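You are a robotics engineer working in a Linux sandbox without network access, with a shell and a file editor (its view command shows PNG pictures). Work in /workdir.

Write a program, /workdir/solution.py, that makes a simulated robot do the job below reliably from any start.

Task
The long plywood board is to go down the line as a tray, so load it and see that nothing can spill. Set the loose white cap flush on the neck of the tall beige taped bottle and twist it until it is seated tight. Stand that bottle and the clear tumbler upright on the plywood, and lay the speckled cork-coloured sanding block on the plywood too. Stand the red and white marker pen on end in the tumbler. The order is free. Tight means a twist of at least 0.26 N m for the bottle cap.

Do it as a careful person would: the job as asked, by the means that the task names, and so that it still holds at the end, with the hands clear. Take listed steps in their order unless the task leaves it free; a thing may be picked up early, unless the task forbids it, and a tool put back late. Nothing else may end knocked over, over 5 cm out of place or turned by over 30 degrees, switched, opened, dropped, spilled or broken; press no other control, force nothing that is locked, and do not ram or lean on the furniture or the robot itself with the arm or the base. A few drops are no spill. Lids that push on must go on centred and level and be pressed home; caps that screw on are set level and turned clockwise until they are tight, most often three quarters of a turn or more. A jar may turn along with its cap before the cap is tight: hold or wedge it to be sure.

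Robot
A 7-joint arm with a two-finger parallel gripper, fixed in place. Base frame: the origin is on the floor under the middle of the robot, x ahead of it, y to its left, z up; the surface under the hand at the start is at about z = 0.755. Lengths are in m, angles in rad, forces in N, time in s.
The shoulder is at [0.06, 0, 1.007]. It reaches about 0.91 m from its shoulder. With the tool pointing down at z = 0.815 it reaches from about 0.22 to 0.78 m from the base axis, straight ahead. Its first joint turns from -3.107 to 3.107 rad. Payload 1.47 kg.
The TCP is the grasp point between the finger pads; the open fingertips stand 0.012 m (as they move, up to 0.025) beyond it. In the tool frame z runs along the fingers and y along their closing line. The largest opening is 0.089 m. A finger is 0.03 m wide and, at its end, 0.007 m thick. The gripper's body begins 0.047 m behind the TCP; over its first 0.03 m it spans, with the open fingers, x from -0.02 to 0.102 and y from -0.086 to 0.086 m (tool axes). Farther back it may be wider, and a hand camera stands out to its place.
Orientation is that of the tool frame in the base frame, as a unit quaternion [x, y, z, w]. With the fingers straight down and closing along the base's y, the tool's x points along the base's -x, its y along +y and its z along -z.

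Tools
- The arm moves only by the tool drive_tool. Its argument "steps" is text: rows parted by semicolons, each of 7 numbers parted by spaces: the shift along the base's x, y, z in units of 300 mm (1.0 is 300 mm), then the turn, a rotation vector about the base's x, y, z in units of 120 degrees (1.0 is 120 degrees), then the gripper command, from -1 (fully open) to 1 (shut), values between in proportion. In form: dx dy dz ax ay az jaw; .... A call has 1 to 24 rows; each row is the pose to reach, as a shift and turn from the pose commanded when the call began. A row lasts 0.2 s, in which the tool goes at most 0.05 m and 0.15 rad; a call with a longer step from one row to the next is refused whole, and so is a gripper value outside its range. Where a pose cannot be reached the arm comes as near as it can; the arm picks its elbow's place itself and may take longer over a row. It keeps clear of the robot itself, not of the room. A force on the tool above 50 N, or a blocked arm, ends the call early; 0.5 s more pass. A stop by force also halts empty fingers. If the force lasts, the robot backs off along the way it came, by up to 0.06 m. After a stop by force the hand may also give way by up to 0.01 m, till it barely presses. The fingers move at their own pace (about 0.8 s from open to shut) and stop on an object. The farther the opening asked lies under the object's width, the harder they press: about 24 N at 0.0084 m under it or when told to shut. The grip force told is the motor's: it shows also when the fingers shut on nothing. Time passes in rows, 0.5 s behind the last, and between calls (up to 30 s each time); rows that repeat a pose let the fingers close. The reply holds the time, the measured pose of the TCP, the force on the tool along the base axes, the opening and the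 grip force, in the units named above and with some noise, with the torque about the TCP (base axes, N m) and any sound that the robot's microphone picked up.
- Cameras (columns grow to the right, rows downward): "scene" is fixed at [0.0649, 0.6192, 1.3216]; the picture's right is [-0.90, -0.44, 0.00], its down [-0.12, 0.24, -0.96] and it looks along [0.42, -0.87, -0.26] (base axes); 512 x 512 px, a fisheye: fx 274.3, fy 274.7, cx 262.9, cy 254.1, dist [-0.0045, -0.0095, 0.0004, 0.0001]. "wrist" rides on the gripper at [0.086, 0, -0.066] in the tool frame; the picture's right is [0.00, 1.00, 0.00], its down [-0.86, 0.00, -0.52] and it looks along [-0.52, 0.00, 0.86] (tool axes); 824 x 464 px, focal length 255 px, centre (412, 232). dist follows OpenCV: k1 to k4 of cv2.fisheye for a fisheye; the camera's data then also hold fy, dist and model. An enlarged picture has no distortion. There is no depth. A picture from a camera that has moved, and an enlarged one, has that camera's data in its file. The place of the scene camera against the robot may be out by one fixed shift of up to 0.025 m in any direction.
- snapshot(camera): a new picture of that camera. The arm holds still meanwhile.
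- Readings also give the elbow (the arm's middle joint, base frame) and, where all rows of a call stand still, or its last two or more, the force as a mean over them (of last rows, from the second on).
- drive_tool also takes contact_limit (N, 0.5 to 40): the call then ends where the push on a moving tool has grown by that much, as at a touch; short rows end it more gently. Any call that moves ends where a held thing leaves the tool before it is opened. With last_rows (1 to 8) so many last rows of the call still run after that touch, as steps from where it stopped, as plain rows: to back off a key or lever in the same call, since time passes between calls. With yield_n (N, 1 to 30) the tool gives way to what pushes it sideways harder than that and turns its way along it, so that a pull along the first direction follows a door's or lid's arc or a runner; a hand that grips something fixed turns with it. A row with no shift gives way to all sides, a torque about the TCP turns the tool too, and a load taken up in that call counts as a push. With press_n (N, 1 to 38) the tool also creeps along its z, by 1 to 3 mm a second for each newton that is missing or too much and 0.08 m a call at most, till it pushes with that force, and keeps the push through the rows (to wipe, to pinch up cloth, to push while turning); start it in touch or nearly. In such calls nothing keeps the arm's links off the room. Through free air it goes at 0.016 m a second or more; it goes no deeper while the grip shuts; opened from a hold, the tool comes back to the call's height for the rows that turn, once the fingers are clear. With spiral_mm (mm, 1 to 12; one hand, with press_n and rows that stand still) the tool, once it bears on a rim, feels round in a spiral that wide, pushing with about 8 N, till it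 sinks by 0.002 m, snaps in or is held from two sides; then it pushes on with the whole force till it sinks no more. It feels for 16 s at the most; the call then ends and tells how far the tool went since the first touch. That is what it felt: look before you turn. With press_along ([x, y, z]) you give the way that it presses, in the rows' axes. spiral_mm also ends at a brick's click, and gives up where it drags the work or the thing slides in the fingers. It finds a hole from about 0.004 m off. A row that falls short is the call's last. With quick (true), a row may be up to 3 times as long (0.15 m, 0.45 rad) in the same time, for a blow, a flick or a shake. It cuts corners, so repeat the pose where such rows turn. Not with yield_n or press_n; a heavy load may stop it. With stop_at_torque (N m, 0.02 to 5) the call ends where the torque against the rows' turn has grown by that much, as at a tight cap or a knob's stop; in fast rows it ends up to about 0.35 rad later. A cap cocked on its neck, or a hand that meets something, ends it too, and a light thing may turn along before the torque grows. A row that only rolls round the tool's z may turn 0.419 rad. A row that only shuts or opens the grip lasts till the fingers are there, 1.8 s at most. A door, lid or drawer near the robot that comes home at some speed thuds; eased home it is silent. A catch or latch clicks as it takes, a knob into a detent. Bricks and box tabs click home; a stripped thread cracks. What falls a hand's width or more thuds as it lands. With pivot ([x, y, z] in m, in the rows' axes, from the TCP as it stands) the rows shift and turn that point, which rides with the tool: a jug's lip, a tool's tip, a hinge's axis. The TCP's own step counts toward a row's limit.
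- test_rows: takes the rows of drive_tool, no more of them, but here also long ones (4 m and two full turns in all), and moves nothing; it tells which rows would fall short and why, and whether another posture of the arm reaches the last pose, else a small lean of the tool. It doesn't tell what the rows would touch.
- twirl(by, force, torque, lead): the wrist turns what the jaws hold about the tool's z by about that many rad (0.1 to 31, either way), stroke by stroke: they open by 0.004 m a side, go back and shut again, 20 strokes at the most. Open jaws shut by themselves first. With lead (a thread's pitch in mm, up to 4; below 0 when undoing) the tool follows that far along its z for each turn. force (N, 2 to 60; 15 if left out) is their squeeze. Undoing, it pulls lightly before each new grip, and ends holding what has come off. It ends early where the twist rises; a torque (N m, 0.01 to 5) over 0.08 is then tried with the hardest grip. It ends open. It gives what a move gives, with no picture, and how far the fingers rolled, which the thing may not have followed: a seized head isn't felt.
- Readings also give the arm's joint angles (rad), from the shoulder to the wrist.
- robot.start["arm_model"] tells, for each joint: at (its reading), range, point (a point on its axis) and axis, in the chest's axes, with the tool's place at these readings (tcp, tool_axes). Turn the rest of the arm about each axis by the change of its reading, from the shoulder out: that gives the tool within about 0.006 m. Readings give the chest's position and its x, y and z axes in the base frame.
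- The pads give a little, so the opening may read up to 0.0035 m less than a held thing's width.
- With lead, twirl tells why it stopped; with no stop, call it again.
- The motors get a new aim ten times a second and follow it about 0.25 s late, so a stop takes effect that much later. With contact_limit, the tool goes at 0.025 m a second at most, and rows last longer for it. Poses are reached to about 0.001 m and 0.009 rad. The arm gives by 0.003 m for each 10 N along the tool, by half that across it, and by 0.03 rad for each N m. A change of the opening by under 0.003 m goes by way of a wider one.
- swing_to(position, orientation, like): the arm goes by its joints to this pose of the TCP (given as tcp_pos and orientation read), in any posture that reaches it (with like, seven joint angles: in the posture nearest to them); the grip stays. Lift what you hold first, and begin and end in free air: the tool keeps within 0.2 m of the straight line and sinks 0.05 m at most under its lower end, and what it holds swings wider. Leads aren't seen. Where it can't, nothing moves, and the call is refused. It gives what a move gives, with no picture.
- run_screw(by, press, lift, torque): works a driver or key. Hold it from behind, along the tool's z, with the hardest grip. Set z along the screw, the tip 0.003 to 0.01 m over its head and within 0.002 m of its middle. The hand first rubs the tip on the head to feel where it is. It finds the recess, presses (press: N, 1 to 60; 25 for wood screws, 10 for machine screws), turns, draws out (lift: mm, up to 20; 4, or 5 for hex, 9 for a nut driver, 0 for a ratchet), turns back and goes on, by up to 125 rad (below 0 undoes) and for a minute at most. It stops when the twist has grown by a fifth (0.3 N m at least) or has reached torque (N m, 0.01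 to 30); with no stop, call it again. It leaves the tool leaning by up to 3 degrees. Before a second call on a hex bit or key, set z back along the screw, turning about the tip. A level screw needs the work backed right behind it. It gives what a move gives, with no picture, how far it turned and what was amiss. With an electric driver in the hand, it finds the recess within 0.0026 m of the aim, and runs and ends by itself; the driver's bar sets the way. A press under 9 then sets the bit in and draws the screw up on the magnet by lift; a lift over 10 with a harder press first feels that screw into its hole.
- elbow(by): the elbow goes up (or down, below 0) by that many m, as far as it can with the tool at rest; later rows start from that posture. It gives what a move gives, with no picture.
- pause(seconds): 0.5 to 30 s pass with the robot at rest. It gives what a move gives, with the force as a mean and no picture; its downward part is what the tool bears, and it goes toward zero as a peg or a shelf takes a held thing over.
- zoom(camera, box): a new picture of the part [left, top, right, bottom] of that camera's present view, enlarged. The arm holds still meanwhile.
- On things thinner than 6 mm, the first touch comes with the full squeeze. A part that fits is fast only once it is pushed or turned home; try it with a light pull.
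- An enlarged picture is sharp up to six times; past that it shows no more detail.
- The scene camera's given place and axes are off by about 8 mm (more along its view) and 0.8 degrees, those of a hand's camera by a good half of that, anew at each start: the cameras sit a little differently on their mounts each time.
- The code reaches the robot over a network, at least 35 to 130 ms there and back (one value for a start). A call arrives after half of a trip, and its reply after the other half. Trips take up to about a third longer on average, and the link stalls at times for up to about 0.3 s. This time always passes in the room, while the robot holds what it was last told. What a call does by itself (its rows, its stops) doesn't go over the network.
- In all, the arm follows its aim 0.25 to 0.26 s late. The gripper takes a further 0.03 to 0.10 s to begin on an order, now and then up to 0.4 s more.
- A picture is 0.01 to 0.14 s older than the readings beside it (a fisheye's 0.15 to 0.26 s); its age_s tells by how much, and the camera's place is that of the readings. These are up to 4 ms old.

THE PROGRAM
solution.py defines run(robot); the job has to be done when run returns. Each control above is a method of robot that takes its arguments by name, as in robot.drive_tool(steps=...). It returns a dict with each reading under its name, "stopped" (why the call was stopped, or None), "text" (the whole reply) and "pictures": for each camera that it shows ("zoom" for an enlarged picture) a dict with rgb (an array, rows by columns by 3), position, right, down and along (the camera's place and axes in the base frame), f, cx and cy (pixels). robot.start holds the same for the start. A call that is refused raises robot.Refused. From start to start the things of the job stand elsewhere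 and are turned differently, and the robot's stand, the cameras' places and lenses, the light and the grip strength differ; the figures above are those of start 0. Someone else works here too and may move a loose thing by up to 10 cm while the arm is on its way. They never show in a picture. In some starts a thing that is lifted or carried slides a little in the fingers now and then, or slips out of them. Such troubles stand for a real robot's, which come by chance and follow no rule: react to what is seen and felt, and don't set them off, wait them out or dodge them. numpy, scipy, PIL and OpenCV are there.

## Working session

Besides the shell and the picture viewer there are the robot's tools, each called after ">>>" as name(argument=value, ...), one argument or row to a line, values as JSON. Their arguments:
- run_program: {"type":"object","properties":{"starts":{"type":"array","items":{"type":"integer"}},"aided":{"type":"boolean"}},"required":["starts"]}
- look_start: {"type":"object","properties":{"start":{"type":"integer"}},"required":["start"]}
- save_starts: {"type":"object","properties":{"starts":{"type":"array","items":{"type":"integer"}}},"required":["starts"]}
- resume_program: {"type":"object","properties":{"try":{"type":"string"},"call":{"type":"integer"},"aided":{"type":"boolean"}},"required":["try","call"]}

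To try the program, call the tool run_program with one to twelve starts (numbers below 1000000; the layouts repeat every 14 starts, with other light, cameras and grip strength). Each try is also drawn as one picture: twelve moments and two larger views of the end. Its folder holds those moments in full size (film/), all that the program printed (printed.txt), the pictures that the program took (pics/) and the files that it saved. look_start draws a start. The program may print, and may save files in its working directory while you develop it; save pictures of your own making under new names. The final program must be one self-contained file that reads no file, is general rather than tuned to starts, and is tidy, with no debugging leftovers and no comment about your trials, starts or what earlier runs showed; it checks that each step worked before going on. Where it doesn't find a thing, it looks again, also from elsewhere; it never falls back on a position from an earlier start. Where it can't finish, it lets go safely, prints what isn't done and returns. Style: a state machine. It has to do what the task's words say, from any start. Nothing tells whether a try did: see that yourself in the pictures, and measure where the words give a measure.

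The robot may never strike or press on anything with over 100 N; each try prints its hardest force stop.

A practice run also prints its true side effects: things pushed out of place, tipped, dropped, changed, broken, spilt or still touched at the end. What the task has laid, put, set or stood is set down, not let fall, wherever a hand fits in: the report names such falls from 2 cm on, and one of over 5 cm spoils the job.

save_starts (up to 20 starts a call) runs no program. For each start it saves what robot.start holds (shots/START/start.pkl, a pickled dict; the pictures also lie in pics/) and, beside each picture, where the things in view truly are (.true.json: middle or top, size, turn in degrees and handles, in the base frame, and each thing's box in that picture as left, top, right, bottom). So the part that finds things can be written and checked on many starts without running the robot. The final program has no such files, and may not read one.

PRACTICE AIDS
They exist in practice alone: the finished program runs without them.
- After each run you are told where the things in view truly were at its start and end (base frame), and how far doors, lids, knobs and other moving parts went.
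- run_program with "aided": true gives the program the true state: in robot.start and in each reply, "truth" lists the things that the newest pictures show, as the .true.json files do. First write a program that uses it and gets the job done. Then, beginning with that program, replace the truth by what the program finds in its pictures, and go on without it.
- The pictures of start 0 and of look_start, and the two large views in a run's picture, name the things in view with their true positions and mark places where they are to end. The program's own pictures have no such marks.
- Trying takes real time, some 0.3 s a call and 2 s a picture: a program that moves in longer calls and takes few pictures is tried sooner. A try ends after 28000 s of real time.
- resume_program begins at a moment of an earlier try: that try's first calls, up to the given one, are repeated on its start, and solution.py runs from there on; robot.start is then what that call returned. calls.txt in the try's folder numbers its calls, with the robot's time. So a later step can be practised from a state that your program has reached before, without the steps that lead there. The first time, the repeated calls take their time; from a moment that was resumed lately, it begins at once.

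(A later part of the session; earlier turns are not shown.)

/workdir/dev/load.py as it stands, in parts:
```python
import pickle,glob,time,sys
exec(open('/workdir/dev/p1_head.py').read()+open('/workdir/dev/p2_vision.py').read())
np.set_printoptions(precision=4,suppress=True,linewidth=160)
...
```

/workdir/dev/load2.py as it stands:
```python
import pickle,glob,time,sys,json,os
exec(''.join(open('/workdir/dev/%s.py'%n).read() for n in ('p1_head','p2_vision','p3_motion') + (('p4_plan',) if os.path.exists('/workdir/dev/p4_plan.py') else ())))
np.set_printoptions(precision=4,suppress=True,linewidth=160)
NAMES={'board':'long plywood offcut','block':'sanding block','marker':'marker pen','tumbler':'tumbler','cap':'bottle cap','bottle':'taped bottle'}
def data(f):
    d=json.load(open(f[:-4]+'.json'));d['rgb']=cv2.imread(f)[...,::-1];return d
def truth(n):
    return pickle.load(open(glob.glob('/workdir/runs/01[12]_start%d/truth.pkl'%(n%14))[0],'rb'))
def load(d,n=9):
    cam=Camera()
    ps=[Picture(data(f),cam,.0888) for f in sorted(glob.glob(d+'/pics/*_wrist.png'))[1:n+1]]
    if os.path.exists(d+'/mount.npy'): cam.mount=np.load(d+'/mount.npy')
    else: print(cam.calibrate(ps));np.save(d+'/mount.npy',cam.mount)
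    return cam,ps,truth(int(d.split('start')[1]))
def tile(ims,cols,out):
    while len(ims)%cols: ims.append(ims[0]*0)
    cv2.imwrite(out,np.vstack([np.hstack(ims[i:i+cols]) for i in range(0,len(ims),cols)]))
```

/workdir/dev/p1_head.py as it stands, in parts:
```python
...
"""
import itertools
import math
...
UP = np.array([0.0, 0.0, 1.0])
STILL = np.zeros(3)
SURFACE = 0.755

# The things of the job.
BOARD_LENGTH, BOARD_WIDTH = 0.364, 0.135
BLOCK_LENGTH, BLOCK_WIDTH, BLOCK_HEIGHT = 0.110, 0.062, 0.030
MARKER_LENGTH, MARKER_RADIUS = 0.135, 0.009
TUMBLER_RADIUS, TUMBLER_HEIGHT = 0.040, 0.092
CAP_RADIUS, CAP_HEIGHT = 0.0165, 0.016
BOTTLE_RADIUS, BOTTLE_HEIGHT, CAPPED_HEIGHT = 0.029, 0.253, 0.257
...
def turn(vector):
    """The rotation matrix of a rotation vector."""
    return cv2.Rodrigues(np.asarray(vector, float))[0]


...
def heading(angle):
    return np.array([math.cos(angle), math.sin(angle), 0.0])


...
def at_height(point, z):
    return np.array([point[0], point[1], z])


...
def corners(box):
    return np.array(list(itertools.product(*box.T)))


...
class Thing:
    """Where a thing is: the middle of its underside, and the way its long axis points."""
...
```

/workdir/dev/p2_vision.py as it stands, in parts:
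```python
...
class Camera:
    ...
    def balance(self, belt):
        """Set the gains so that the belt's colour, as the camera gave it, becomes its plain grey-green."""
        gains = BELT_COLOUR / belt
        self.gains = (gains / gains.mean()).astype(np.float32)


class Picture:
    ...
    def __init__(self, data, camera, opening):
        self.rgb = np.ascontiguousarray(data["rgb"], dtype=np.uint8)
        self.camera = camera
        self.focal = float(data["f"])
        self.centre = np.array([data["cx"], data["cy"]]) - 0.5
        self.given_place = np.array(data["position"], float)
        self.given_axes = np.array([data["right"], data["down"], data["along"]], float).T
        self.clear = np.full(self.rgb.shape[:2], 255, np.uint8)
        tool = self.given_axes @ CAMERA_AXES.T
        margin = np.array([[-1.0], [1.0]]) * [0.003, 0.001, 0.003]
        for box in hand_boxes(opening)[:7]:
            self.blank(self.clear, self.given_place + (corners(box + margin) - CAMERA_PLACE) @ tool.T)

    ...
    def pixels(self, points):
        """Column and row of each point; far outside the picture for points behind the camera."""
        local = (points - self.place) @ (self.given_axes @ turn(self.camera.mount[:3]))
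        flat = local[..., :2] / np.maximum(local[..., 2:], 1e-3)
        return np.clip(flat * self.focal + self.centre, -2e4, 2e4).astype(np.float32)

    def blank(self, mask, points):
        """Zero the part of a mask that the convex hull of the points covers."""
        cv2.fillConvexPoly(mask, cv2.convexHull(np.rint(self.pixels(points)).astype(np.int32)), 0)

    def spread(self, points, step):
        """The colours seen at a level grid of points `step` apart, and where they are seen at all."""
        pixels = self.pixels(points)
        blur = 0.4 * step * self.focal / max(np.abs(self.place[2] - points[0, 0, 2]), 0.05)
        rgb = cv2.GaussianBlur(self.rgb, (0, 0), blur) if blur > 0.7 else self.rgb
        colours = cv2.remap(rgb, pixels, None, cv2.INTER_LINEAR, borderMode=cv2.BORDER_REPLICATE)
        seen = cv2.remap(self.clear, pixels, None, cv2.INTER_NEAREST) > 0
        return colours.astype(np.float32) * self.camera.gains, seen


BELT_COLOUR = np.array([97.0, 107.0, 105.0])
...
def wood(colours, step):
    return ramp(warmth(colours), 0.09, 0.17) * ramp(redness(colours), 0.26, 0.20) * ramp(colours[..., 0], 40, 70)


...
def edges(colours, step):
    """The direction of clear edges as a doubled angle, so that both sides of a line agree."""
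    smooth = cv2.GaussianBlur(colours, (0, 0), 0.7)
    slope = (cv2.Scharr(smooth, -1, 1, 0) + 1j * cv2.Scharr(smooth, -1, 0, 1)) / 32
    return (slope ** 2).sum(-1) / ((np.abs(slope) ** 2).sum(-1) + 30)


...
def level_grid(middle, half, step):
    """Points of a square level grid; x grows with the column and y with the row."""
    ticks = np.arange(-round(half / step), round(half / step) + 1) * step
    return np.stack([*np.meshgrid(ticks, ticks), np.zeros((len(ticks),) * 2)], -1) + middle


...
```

View /tmp/o.png

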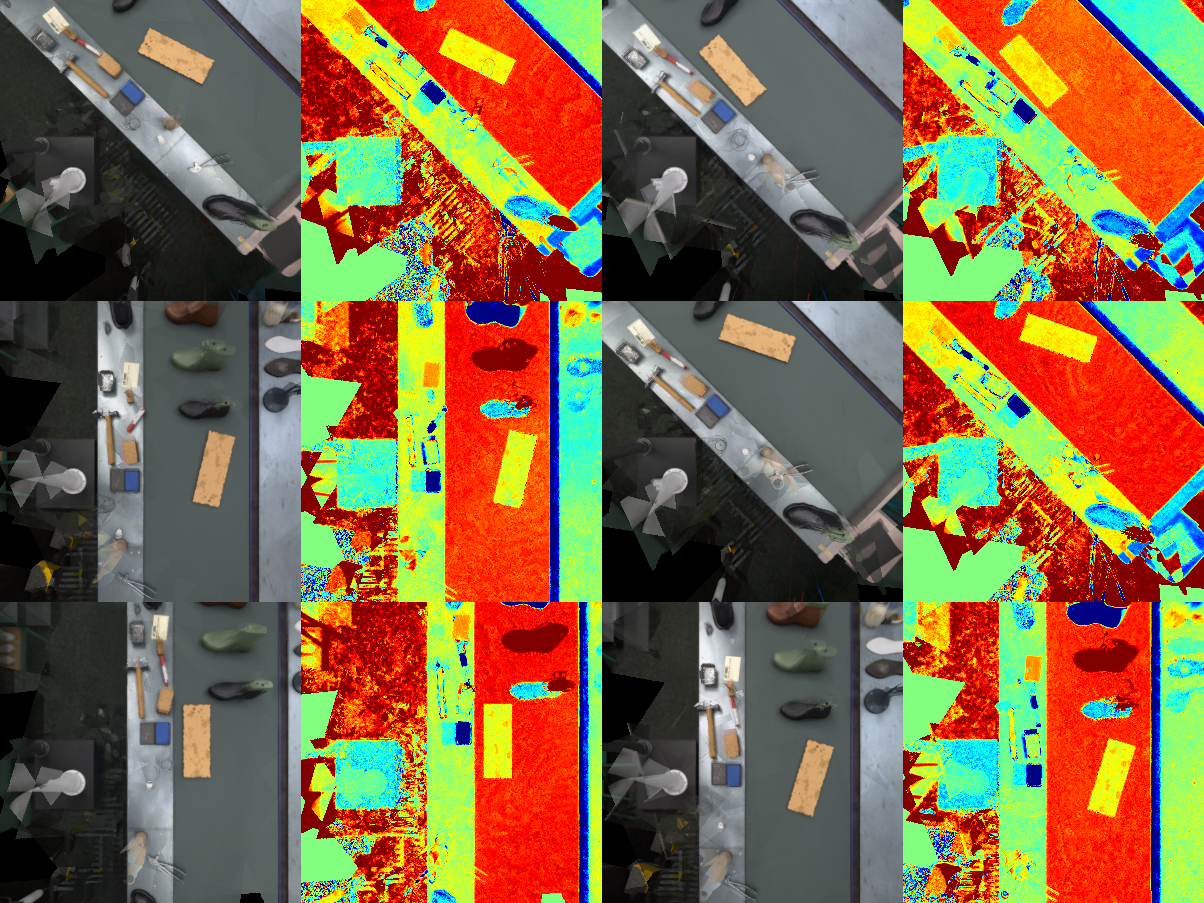

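```bash
cd /workdir && cat > dev/p4_plan.py <<'EOF'


# ---------------------------------------------------------------------------------------------------------------
# The bench
# ---------------------------------------------------------------------------------------------------------------

def cylinder(radius, height):
    """Points on the side and the top of an upright cylinder that stands on the origin."""
    circle = np.array([heading(angle) for angle in np.linspace(0, 2 * math.pi, 28, endpoint=False)])
    return np.vstack([radius * circle + z * UP for z in np.linspace(0, height, math.ceil(height / 0.012) + 1)]
                     + [0.5 * radius * circle + height * UP])


def brick(length, width, height):
    """Points all through a brick that lies on the origin."""
    spans = ((-length / 2, length / 2), (-width / 2, width / 2), (0.0, height))
    return np.array(list(itertools.product(*(np.linspace(low, high, math.ceil((high - low) / 0.01) + 1)
                                             for low, high in spans))))


SHAPES = {"block": brick(BLOCK_LENGTH, BLOCK_WIDTH, BLOCK_HEIGHT),
          "marker": brick(MARKER_LENGTH, 2 * MARKER_RADIUS, 2 * MARKER_RADIUS),
          "tumbler": cylinder(TUMBLER_RADIUS, TUMBLER_HEIGHT),
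          "cap": cylinder(CAP_RADIUS, CAP_HEIGHT),
          "bottle": cylinder(BOTTLE_RADIUS, CAPPED_HEIGHT)}
MARKER_IN_TUMBLER = cylinder(0.06, 0.045) + TUMBLER_HEIGHT * UP


def shape(thing):
    return thing.foot + SHAPES[thing.kind] @ turn(thing.yaw * UP).T


def on_board(board, points):
    """The least distance of the points from the board's edge; below zero if any is beyond it."""
    local = np.abs((np.atleast_2d(points) - board.foot) @ turn(board.yaw * UP))
    return min(BOARD_LENGTH / 2 - local[:, 0].max(), BOARD_WIDTH / 2 - local[:, 1].max())


class Bench:
    """What is known of the bench: the things of the job, the bare belt, and the clutter as a cloud of points."""
    STEP = 0.005

    def __init__(self):
        self.things = {}
        self.grid = level_grid(BENCH_MIDDLE, BENCH_HALF, self.STEP)
        self.belt = np.zeros(self.grid.shape[:2], np.uint8)
        self.bare = np.zeros(self.grid.shape[:2], np.uint8)
        self.clutter = np.zeros((0, 3))

    def cell(self, point):
        column, row = np.clip(np.rint((point - self.grid[0, 0])[:2] / self.STEP).astype(int), 0, len(self.grid) - 1)
        return row, column

    def distance_to(self, mask):
        return cv2.distanceTransform((mask == 0).astype(np.uint8), cv2.DIST_L2, 5) * self.STEP

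    def beyond_board(self):
        """For each cell, how far it lies outside the board."""
        board = self.things["board"]
        local = np.abs((self.grid - board.foot) @ turn(board.yaw * UP))
        return np.maximum(local[..., 0] - BOARD_LENGTH / 2, local[..., 1] - BOARD_WIDTH / 2)

    def support(self, point):
        """The height of what a thing at this place stands on."""
        if on_board(self.things["board"], point) > 0:
            return BOARD_TOP
        return BELT_TOP if self.belt[self.cell(point)] else LEDGE_TOP

    def map_belt(self, pictures):
        """Take the belt's colour from around the board, balance the camera by it and outline the belt."""
        camera = pictures[0].camera
        colours, seen = map(np.array, zip(*(picture.spread(self.grid, self.STEP) for picture in pictures)))
        colours = np.ma.median(np.ma.array(colours, mask=np.stack([~seen] * 3, -1)), 0).filled(0) / camera.gains
        beyond = self.beyond_board()
        around = (beyond > 0.012) & (beyond < 0.04)
        belt_colour = np.median(colours[around], 0)
        camera.balance(belt_colour)
        ratio = np.log(cv2.GaussianBlur(colours / belt_colour, (0, 0), 1.0) + 1e-3)
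        shade = ratio.mean(-1)
        alike = (np.abs(shade) < 0.4) & (np.linalg.norm(ratio - shade[..., None], axis=-1) < 0.03)
        alike = cv2.morphologyEx(alike.astype(np.uint8), cv2.MORPH_OPEN, np.ones((5, 5)))
        _, parts = cv2.connectedComponents(alike | (beyond < 0.02), connectivity=4)
        whole = parts == parts[self.cell(self.things["board"].foot)]
        self.bare = (whole & ((alike > 0) | (beyond < 0))).astype(np.uint8)
        self.belt[:] = 0
        cv2.fillConvexPoly(self.belt, cv2.convexHull(cv2.findNonZero(self.bare)), 1)

    def map_clutter(self, pictures):
        """Carve out what is coloured or dark in every picture, from the surface up."""
        board = self.things["board"]
        outline = board.foot + corners(np.array([[-1], [1]]) * [BOARD_LENGTH / 2 + 0.012, BOARD_WIDTH / 2 + 0.012, 0]) \
            @ turn(board.yaw * UP).T
        masks = []
        for picture in pictures:
            colours = cv2.GaussianBlur(picture.rgb, (0, 0), 1.0) * picture.camera.gains + 1
            brightest, darkest = colours.max(-1), colours.min(-1)
            on_belt, seen = picture.spread(self.grid, self.STEP)
            seen &= self.bare > 0
            belt_level = np.median(on_belt[seen].max(-1)) if seen.any() else BELT_COLOUR.max()
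            solid = ((darkest < 0.74 * brightest) | (brightest < 0.62 * belt_level)).astype(np.uint8)
            solid = cv2.morphologyEx(solid, cv2.MORPH_CLOSE, np.ones((7, 7)))
            off_board = np.ones_like(solid)
            picture.blank(off_board, outline)
            solid[(off_board == 0) & (wood(colours, self.STEP) > 0.1)] = 0
            masks.append(solid)
        cells = (self.distance_to(self.belt) < 0.2) & (self.beyond_board() > 0.01)
        for thing in self.things.values():
            if thing.kind in SHAPES:
                cells &= cKDTree(shape(thing)[:, :2]).query(self.grid[..., :2], distance_upper_bound=0.012)[0] > 0.012
        columns, found = self.grid[cells], []
        for height in np.arange(0.008, 0.2, 0.008):
            points, solid, views = columns + height * UP, 0, 0
            for picture, mask in zip(pictures, masks):
                seen = picture.read(picture.clear, points) > 0
                solid, views = solid + seen * picture.read(mask, points), views + seen.astype(int)
            columns = columns[(views >= 3) & (solid >= 0.8 * views)]
            found.append(columns + height * UP)
        self.clutter = np.vstack(found)
EOF
python - <<'EOF'
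s=open('/workdir/dev/p1_head.py').read()
s=s.replace("SURFACE = 0.755\n","""
# The bench: the heights of its steel ledge, its belt and the board on that, and the square that is searched.
LEDGE_TOP, BELT_TOP, BOARD_TOP = 0.755, 0.747, 0.753
BENCH_MIDDLE, BENCH_HALF = np.array([0.45, 0.15, 0.752]), 0.75
""")
open('/workdir/dev/p1_head.py','w').write(s)
s=open('/workdir/dev/p2_vision.py').read()
s=s.replace('''    def spread(self, points, step):''','''    def read(self, image, points):
        """The values that an image of this picture's size has at the points; zero outside it."""
        columns, rows = np.rint(self.pixels(points)).astype(int).T
        inside = (columns >= 0) & (columns < image.shape[1]) & (rows >= 0) & (rows < image.shape[0])
        return image[rows * inside, columns * inside] * inside

    def spread(self, points, step):''')
open('/workdir/dev/p2_vision.py','w').write(s)
EOF
cat > dev/t4.py <<'EOF'
exec(open('/workdir/dev/load2.py').read())
ims=[]
for d in sorted(glob.glob('runs/013*')):
    cam,ps,T=load(d)
    B=Bench();t0=time.time()
    for k,n in NAMES.items():
        t=T[n];B.things[k]=Thing(k,at_height(t['centre'],t['foot_top_z'][0]),math.radians(t['yaw']+(90 if k=='board' else 0)))
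    B.map_belt(ps);t1=time.time();B.map_clutter(ps);print(d,len(B.clutter),t1-t0,time.time()-t1)
    H=np.zeros(B.belt.shape)
    for p in B.clutter: H[B.cell(p)]=p[2]-.755
    im=cv2.applyColorMap(np.clip(H*1300,0,255).astype(np.uint8),cv2.COLORMAP_JET)
    im[H==0]=0;im[(H==0)&(B.belt>0)]=60;im[(H==0)&(B.bare>0)]=110
    for k,t in B.things.items():
        if k in SHAPES:
            for p in shape(t): im[B.cell(p)]=255
    ims.append(cv2.resize(im[::-1],None,fx=1.7,fy=1.7,interpolation=0))
tile(ims,3,'/tmp/o.png')
EOF
python dev/t4.py
```

```text
runs/013_start16 8498 0.6836402416229248 1.0015909671783447
runs/013_start18 10424 0.3082616329193115 1.2271134853363037
runs/013_start21 11869 0.5479505062103271 0.9864420890808105
runs/013_start22 10029 0.29932260513305664 0.8822281360626221
runs/013_start24 11573 0.276111364364624 0.827423095703125
runs/013_start26 12031 0.26936888694763184 0.9033915996551514
```

View /tmp/o.png

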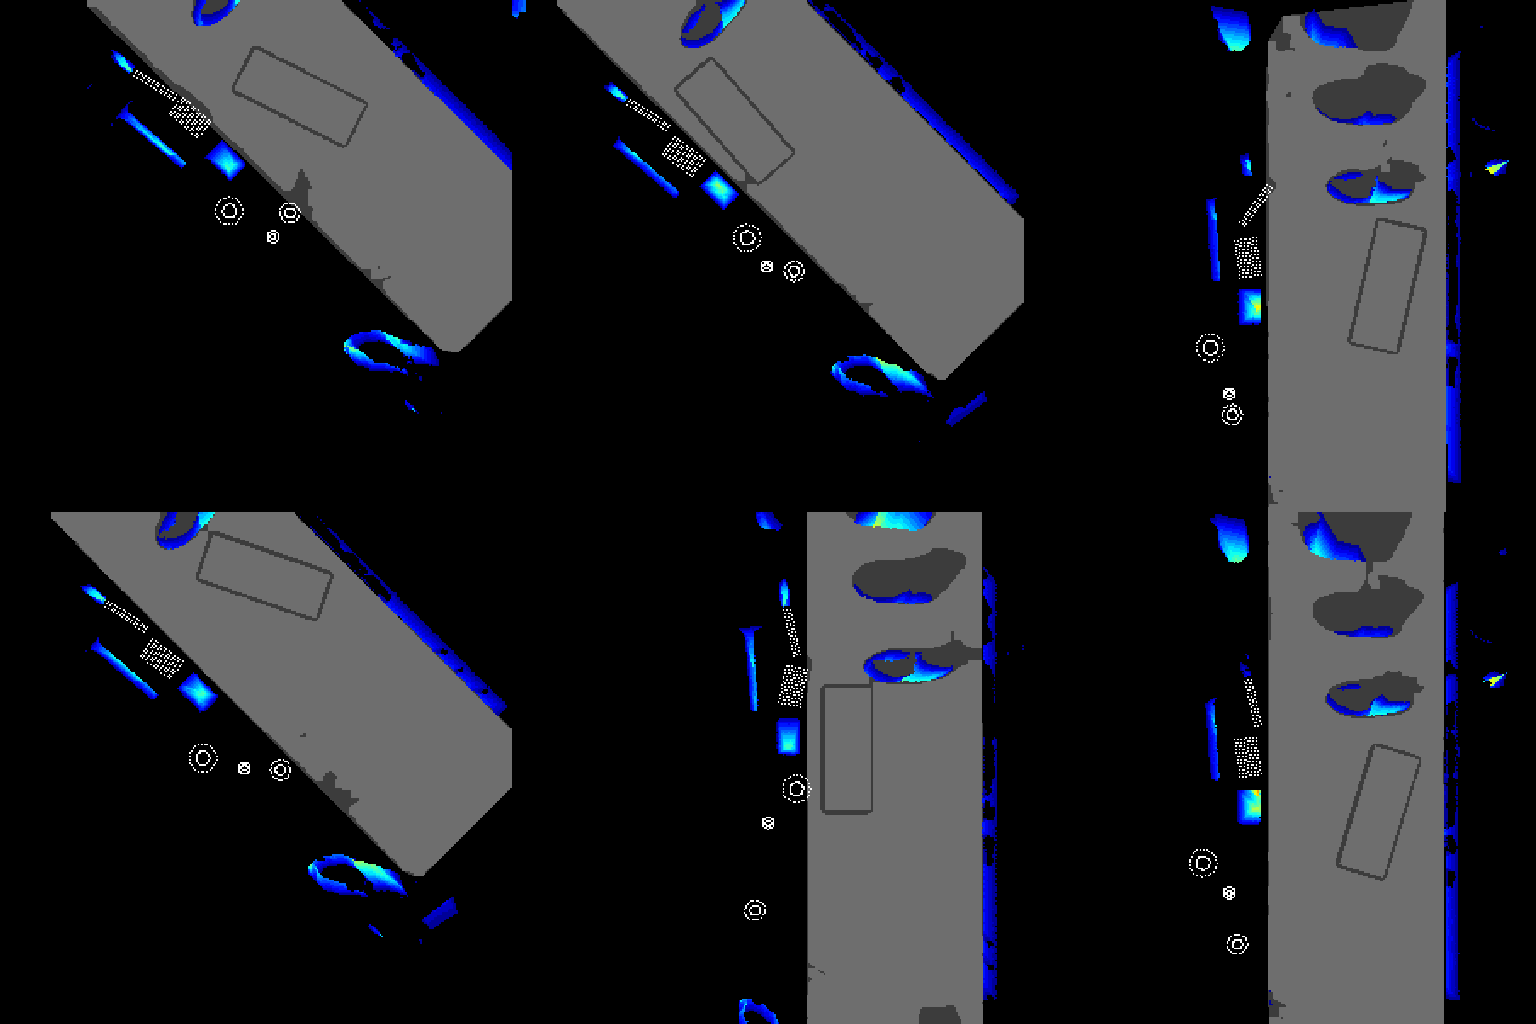

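```bash
cd /workdir && python - <<'EOF'
s=open('/workdir/dev/p4_plan.py').read()
i=s.index("class Bench:")
s=s[:i]+'''class Bench:
    """What is known of the bench: the things of the job, the belt, and the clutter as a cloud of points."""
    STEP = 0.005

    def __init__(self):
        self.things = {}
        self.grid = level_grid(BENCH_MIDDLE, BENCH_HALF, self.STEP)
        self.belt = np.zeros(self.grid.shape[:2], bool)
        self.bare_belt = self.belt
        self.clutter = np.zeros((0, 3))

    def cell(self, point):
        column, row = np.clip(np.rint((point - self.grid[0, 0])[:2] / self.STEP).astype(int), 0, len(self.grid) - 1)
        return row, column

    def depth_in(self, mask):
        """For each cell, how far it lies inside a mask."""
        return cv2.distanceTransform(mask.astype(np.uint8), cv2.DIST_L2, 5) * self.STEP

    def support(self, point):
        """The height of what a thing at this place stands on."""
        if inside_board(self.things["board"], point) > 0:
            return BOARD_TOP
        return BELT_TOP if self.belt[self.cell(point)] else LEDGE_TOP

    def from_above(self, pictures):
        """The median colour of each cell, and whether it was seen."""
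        colours, seen = map(np.array, zip(*(picture.spread(self.grid, self.STEP) for picture in pictures)))
        median = np.ma.median(np.ma.array(colours, mask=np.stack([~seen] * 3, -1)), 0)
        return median.filled(0).astype(np.float32) + 1, seen.any(0)

    def map_belt(self, pictures):
        """Take the belt's colour from around the board, balance the camera by it and outline the belt."""
        colours, seen = self.from_above(pictures)
        beyond = -inside_board(self.things["board"], self.grid)
        belt_colour = np.median(colours[seen & (beyond > 0.012) & (beyond < 0.04)], 0)
        ratio = np.log(cv2.GaussianBlur(colours / belt_colour, (0, 0), 1.0))
        shade = ratio.mean(-1)
        alike = (np.abs(shade) < 0.4) & (np.linalg.norm(ratio - shade[..., None], axis=-1) < 0.03)
        alike = cv2.morphologyEx(alike.astype(np.uint8), cv2.MORPH_OPEN, np.ones((5, 5))) > 0
        _, parts = cv2.connectedComponents((alike | (beyond < 0.02)).astype(np.uint8), connectivity=4)
        joined = parts == parts[self.cell(self.things["board"].foot)]
        outline = cv2.convexHull(cv2.findNonZero((joined & alike).astype(np.uint8)))
        self.belt = cv2.fillConvexPoly(np.zeros(joined.shape, np.uint8), outline, 1) > 0
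        self.bare_belt = joined & self.belt
        camera = pictures[0].camera
        camera.balance(belt_colour / camera.gains)

    def map_clutter(self, pictures):
        """Take what is on the belt as tall and what is on the ledge as low, and measure wooden things there."""
        pictures = [picture.without(shape(thing, 0.008) for thing in self.things.values()) for picture in pictures]
        colours, seen = self.from_above(pictures)
        for thing in self.things.values():
            seen &= cKDTree(shape(thing)[:, :2]).query(self.grid[..., :2], distance_upper_bound=0.02)[0] > 0.02
        belt_level = np.median(colours[seen & self.bare_belt].max(-1))
        ledge = seen & ~self.belt & (self.depth_in(~self.belt) < 0.2)
        brightest, darkest = colours.max(-1), colours.min(-1)
        heights = 0.02 * (ledge & ((darkest < 0.7 * brightest) | (brightest < 0.85 * belt_level)))
        blobs = self.depth_in(seen & ~self.bare_belt & (self.depth_in(self.belt) > 0.02))
        blobs *= cv2.dilate(blobs, np.ones((11, 11))) > 0.018
        heights = np.maximum(heights, np.minimum(5 * blobs, 0.13))
        masks = [wood(cv2.GaussianBlur(picture.rgb, (0, 0), 1.0) * picture.camera.gains, self.STEP) > 0.3
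                 for picture in pictures]
        cells = ledge & (self.depth_in(~(ledge & (wood(colours, self.STEP) > 0.3))) < 0.02)
        for height in np.arange(0.02, 0.11, 0.01):
            points = self.grid[cells] + height * UP
            views = np.array([picture.read(picture.clear, points) > 0 for picture in pictures])
            solid = np.array([picture.read(mask, points) for picture, mask in zip(pictures, masks)]) & views
            wooden = (views.sum(0) >= 3) & (solid.sum(0) >= 0.8 * views.sum(0))
            heights[cells] = np.where(wooden, height, heights[cells])
        self.clutter = np.vstack([self.grid[heights >= height] + height * UP for height in np.arange(0.01, 0.14, 0.01)])
'''
s=s.replace('''def shape(thing):
    return thing.foot + SHAPES[thing.kind] @ turn(thing.yaw * UP).T


def on_board(board, points):
    """The least distance of the points from the board's edge; below zero if any is beyond it."""
    local = np.abs((np.atleast_2d(points) - board.foot) @ turn(board.yaw * UP))
    return min(BOARD_LENGTH / 2 - local[:, 0].max(), BOARD_WIDTH / 2 - local[:, 1].max())
''','''def shape(thing, margin=0.0):
    """Points that outline a thing where it is."""
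    points = SHAPES[thing.kind]
    return thing.foot + (points + margin * np.sign(points)) @ turn(thing.yaw * UP).T


def inside_board(board, points):
    """How far each point lies inside the board's edge."""
    local = np.abs((points - board.foot) @ turn(board.yaw * UP))
    return np.minimum(BOARD_LENGTH / 2 - local[..., 0], BOARD_WIDTH / 2 - local[..., 1])
''')
s=s.replace('''SHAPES = {"block":''','''SHAPES = {"board": brick(BOARD_LENGTH, BOARD_WIDTH, 0.0),
          "block":''')
open('/workdir/dev/p4_plan.py','w').write(s)
s=open('/workdir/dev/p2_vision.py').read()
s=s.replace('''    def blank(self, mask, points):
        """Zero the part of a mask that the convex hull of the points covers."""
        cv2.fillConvexPoly(mask, cv2.convexHull(np.rint(self.pixels(points)).astype(np.int32)), 0)
''','''    def blank(self, points):
        """Mask out what the convex hull of the points covers."""
        cv2.fillConvexPoly(self.clear, cv2.convexHull(np.rint(self.pixels(points)).astype(np.int32)), 0)

    def without(self, bodies):
        """A copy with some bodies, given as points, masked out."""
        other = copy.copy(self)
        other.clear = self.clear.copy()
        for points in bodies:
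            other.blank(points)
        return other
''').replace("self.blank(self.clear, self.given","self.blank(self.given")
open('/workdir/dev/p2_vision.py','w').write(s)
s=open('/workdir/dev/p1_head.py').read()
s=s.replace("import itertools","import copy\nimport itertools")
open('/workdir/dev/p1_head.py','w').write(s)
s=open('/workdir/dev/t4.py').read()
s=s.replace("B.bare>0","B.bare_belt").replace("if k in SHAPES","if k!='board'").replace("p[2]-.755","p[2]-.752")
open('/workdir/dev/t4.py','w').write(s)
EOF
python dev/t4.py
```

```text
runs/013_start16 12890 0.49987173080444336 0.514218807220459
runs/013_start18 17132 0.241868257522583 0.48770833015441895
runs/013_start21 64097 0.24103760719299316 0.5111050605773926
runs/013_start22 16907 0.24894475936889648 0.5116195678710938
runs/013_start24 35648 0.2546043395996094 0.5055842399597168
runs/013_start26 51821 0.24793052673339844 0.5019485950469971
```

View /tmp/o.png

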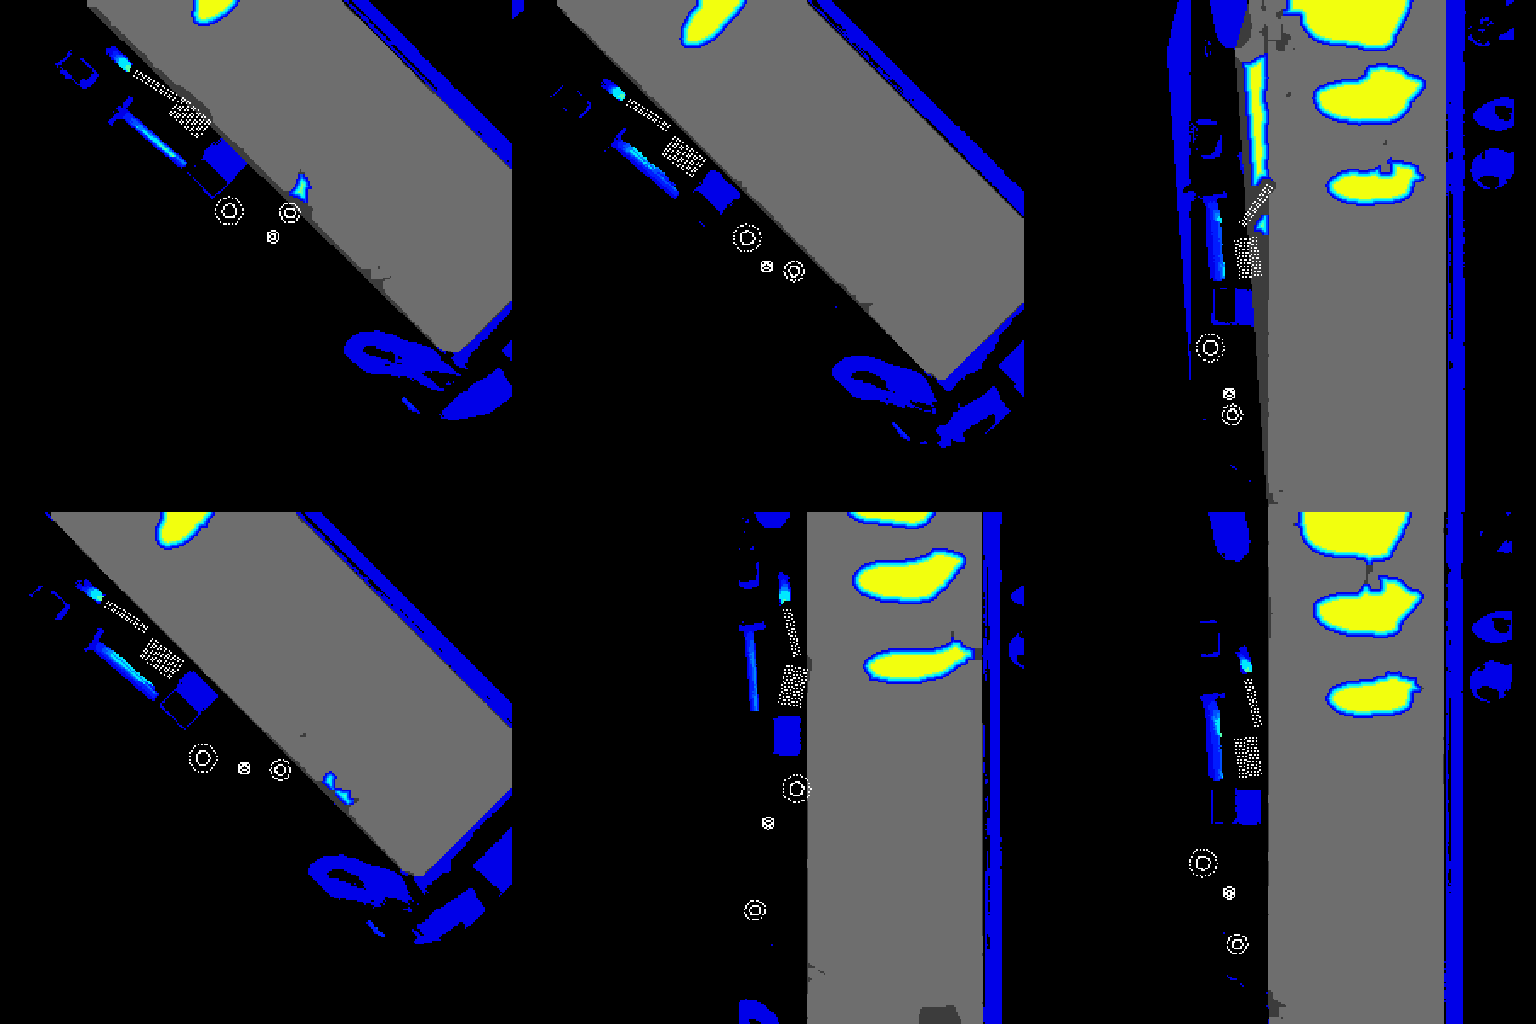

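```bash
cd /workdir && python - <<'EOF'
s=open('/workdir/dev/p4_plan.py').read()
i=s.index("class Bench:")
s=s[:i]+'''class Bench:
    """What is known of the bench: the things of the job, the belt, and the clutter as a cloud of points."""
    STEP = 0.005

    def __init__(self):
        self.things = {}
        self.grid = level_grid(BENCH_MIDDLE, BENCH_HALF, self.STEP)
        self.across, self.belt_edges = heading(0.0), (0.0, 0.0)
        self.bare_belt = np.zeros(self.grid.shape[:2], bool)
        self.clutter = np.zeros((0, 3))

    def inside_belt(self, points):
        """How far each point lies inside the belt's edges."""
        return np.minimum(points @ self.across - self.belt_edges[0], self.belt_edges[1] - points @ self.across)

    def depth_in(self, mask):
        """For each cell of the grid, how far it lies inside a mask."""
        return cv2.distanceTransform(mask.astype(np.uint8), cv2.DIST_L2, 5) * self.STEP

    def support(self, point):
        """The height of what a thing at this place stands on."""
        if inside_board(self.things["board"], point) > 0:
            return BOARD_TOP
        return BELT_TOP if self.inside_belt(point) > 0 else LEDGE_TOP

    def from_above(self, pictures):
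        """The median colour of each cell, and whether it was seen."""
        colours, seen = map(np.array, zip(*(picture.spread(self.grid, self.STEP) for picture in pictures)))
        median = np.ma.median(np.ma.array(colours, mask=np.stack([~seen] * 3, -1)), 0)
        return median.filled(0).astype(np.float32) + 1, seen.any(0)

    def belt_colour(self, colours, seen):
        """The colour that surrounds the board."""
        beyond = -inside_board(self.things["board"], self.grid)
        return np.median(colours[seen & (beyond > 0.012) & (beyond < 0.04)], 0)

    def chart(self, pictures):
        """Outline the belt and whatever lies about that is not part of the job."""
        pictures = [picture.without(shape(thing, 0.008) for thing in self.things.values()) for picture in pictures]
        colours, seen = self.from_above(pictures)
        ratio = np.log(cv2.GaussianBlur(colours / self.belt_colour(colours, seen), (0, 0), 0.7))
        shade = ratio.mean(-1)
        alike = (np.abs(shade) < 0.4) & (np.linalg.norm(ratio - shade[..., None], axis=-1) < 0.03)
        for thing in self.things.values():
            seen &= cKDTree(shape(thing)[:, :2]).query(self.grid[..., :2], distance_upper_bound=0.02)[0] > 0.02
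        self.fit_belt(self.grid[seen], np.where(alike[seen], 1.0, -1.0))
        inside = self.inside_belt(self.grid)
        self.bare_belt = (inside > 0) & (alike | ~seen)

        blobs = self.depth_in(~self.bare_belt & (inside > 0.01))
        heights = np.minimum(5 * blobs, 0.13) * (cv2.dilate(blobs, np.ones((11, 11))) > 0.02)
        ledge = seen & (inside < 0) & (inside > -0.2)
        heights[ledge & ((colours.min(-1) < 0.7 * colours.max(-1)) | (shade < -0.15))] = 0.02
        wooden = ledge & (self.depth_in(~ledge | (wood(colours, self.STEP) < 0.3)) < 0.02)
        heights[wooden] = np.maximum(heights[wooden], self.wood_heights(pictures, self.grid[wooden]))
        self.clutter = np.vstack([self.grid[heights >= z] + z * UP for z in np.arange(1, 14) / 100])

    def fit_belt(self, points, votes):
        """Find the straight strip that gathers the most votes."""
        best = 0.0
        for angle in np.radians(np.arange(0.0, 180.0, 1.0)):
            offsets = points @ heading(angle)
            sums = np.r_[0.0, np.cumsum(np.bincount(((offsets - offsets.min()) / self.STEP).astype(int), votes))]
            gains = sums - np.minimum.accumulate(sums)
            if gains.max() > best:
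                best, last = gains.max(), gains.argmax()
                self.across = heading(angle)
                self.belt_edges = offsets.min() + self.STEP * np.array([sums[:last].argmin(), last])

    def wood_heights(self, pictures, feet):
        """Over each foot, the highest point that shows wood in nearly all pictures."""
        masks = [wood(cv2.GaussianBlur(picture.rgb, (0, 0), 1.0) * picture.camera.gains, self.STEP) > 0.3
                 for picture in pictures]
        heights = np.zeros(len(feet))
        for height in np.arange(2, 11) / 100:
            views = np.array([picture.read(picture.clear, feet + height * UP) > 0 for picture in pictures])
            solid = np.array([picture.read(mask, feet + height * UP) for picture, mask in zip(pictures, masks)])
            heights[(views.sum(0) >= 3) & ((solid & views).sum(0) >= 0.8 * views.sum(0))] = height
        return heights
'''
open('/workdir/dev/p4_plan.py','w').write(s)
s=open('/workdir/dev/p2_vision.py').read()
s=s.replace('''        """Set the gains so that the belt's colour, as the camera gave it, becomes its plain grey-green."""
        gains = BELT_COLOUR / belt
''','''        """Correct the gains so that the colour seen on the belt becomes its plain grey-green."""
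        gains = self.gains * BELT_COLOUR / belt
''')
open('/workdir/dev/p2_vision.py','w').write(s)
s=open('/workdir/dev/t4.py').read()
s=s.replace("B.map_belt(ps);t1=time.time();B.map_clutter(ps)","cam.balance(B.belt_colour(*B.from_above(ps)));t1=time.time();B.chart(ps);B.belt=B.inside_belt(B.grid)>0;B.cell=lambda p:tuple(np.clip(np.rint((p-B.grid[0,0])[[1,0]]/.005).astype(int),0,300));print(B.across,B.belt_edges)")
open('/workdir/dev/t4.py','w').write(s)
EOF
python dev/t4.py
```

```text
[0.7071 0.7071 0.    ] [0.6184 1.1334]
runs/013_start16 19895 0.5650186538696289 0.6544950008392334
[0.7071 0.7071 0.    ] [0.514 1.029]
runs/013_start18 35681 0.25022172927856445 0.6933186054229736
[1. 0. 0.] [0.42 0.94]
runs/013_start21 47029 0.3056764602661133 1.107403039932251
[0.7071 0.7071 0.    ] [0.5173 1.0373]
runs/013_start22 43401 0.23746490478515625 0.7296929359436035
[1. 0. 0.] [0.565 1.085]
runs/013_start24 31488 0.24413299560546875 0.6686432361602783
[1. 0. 0.] [0.42  0.935]
runs/013_start26 45162 0.2728917598724365 0.6668331623077393
```

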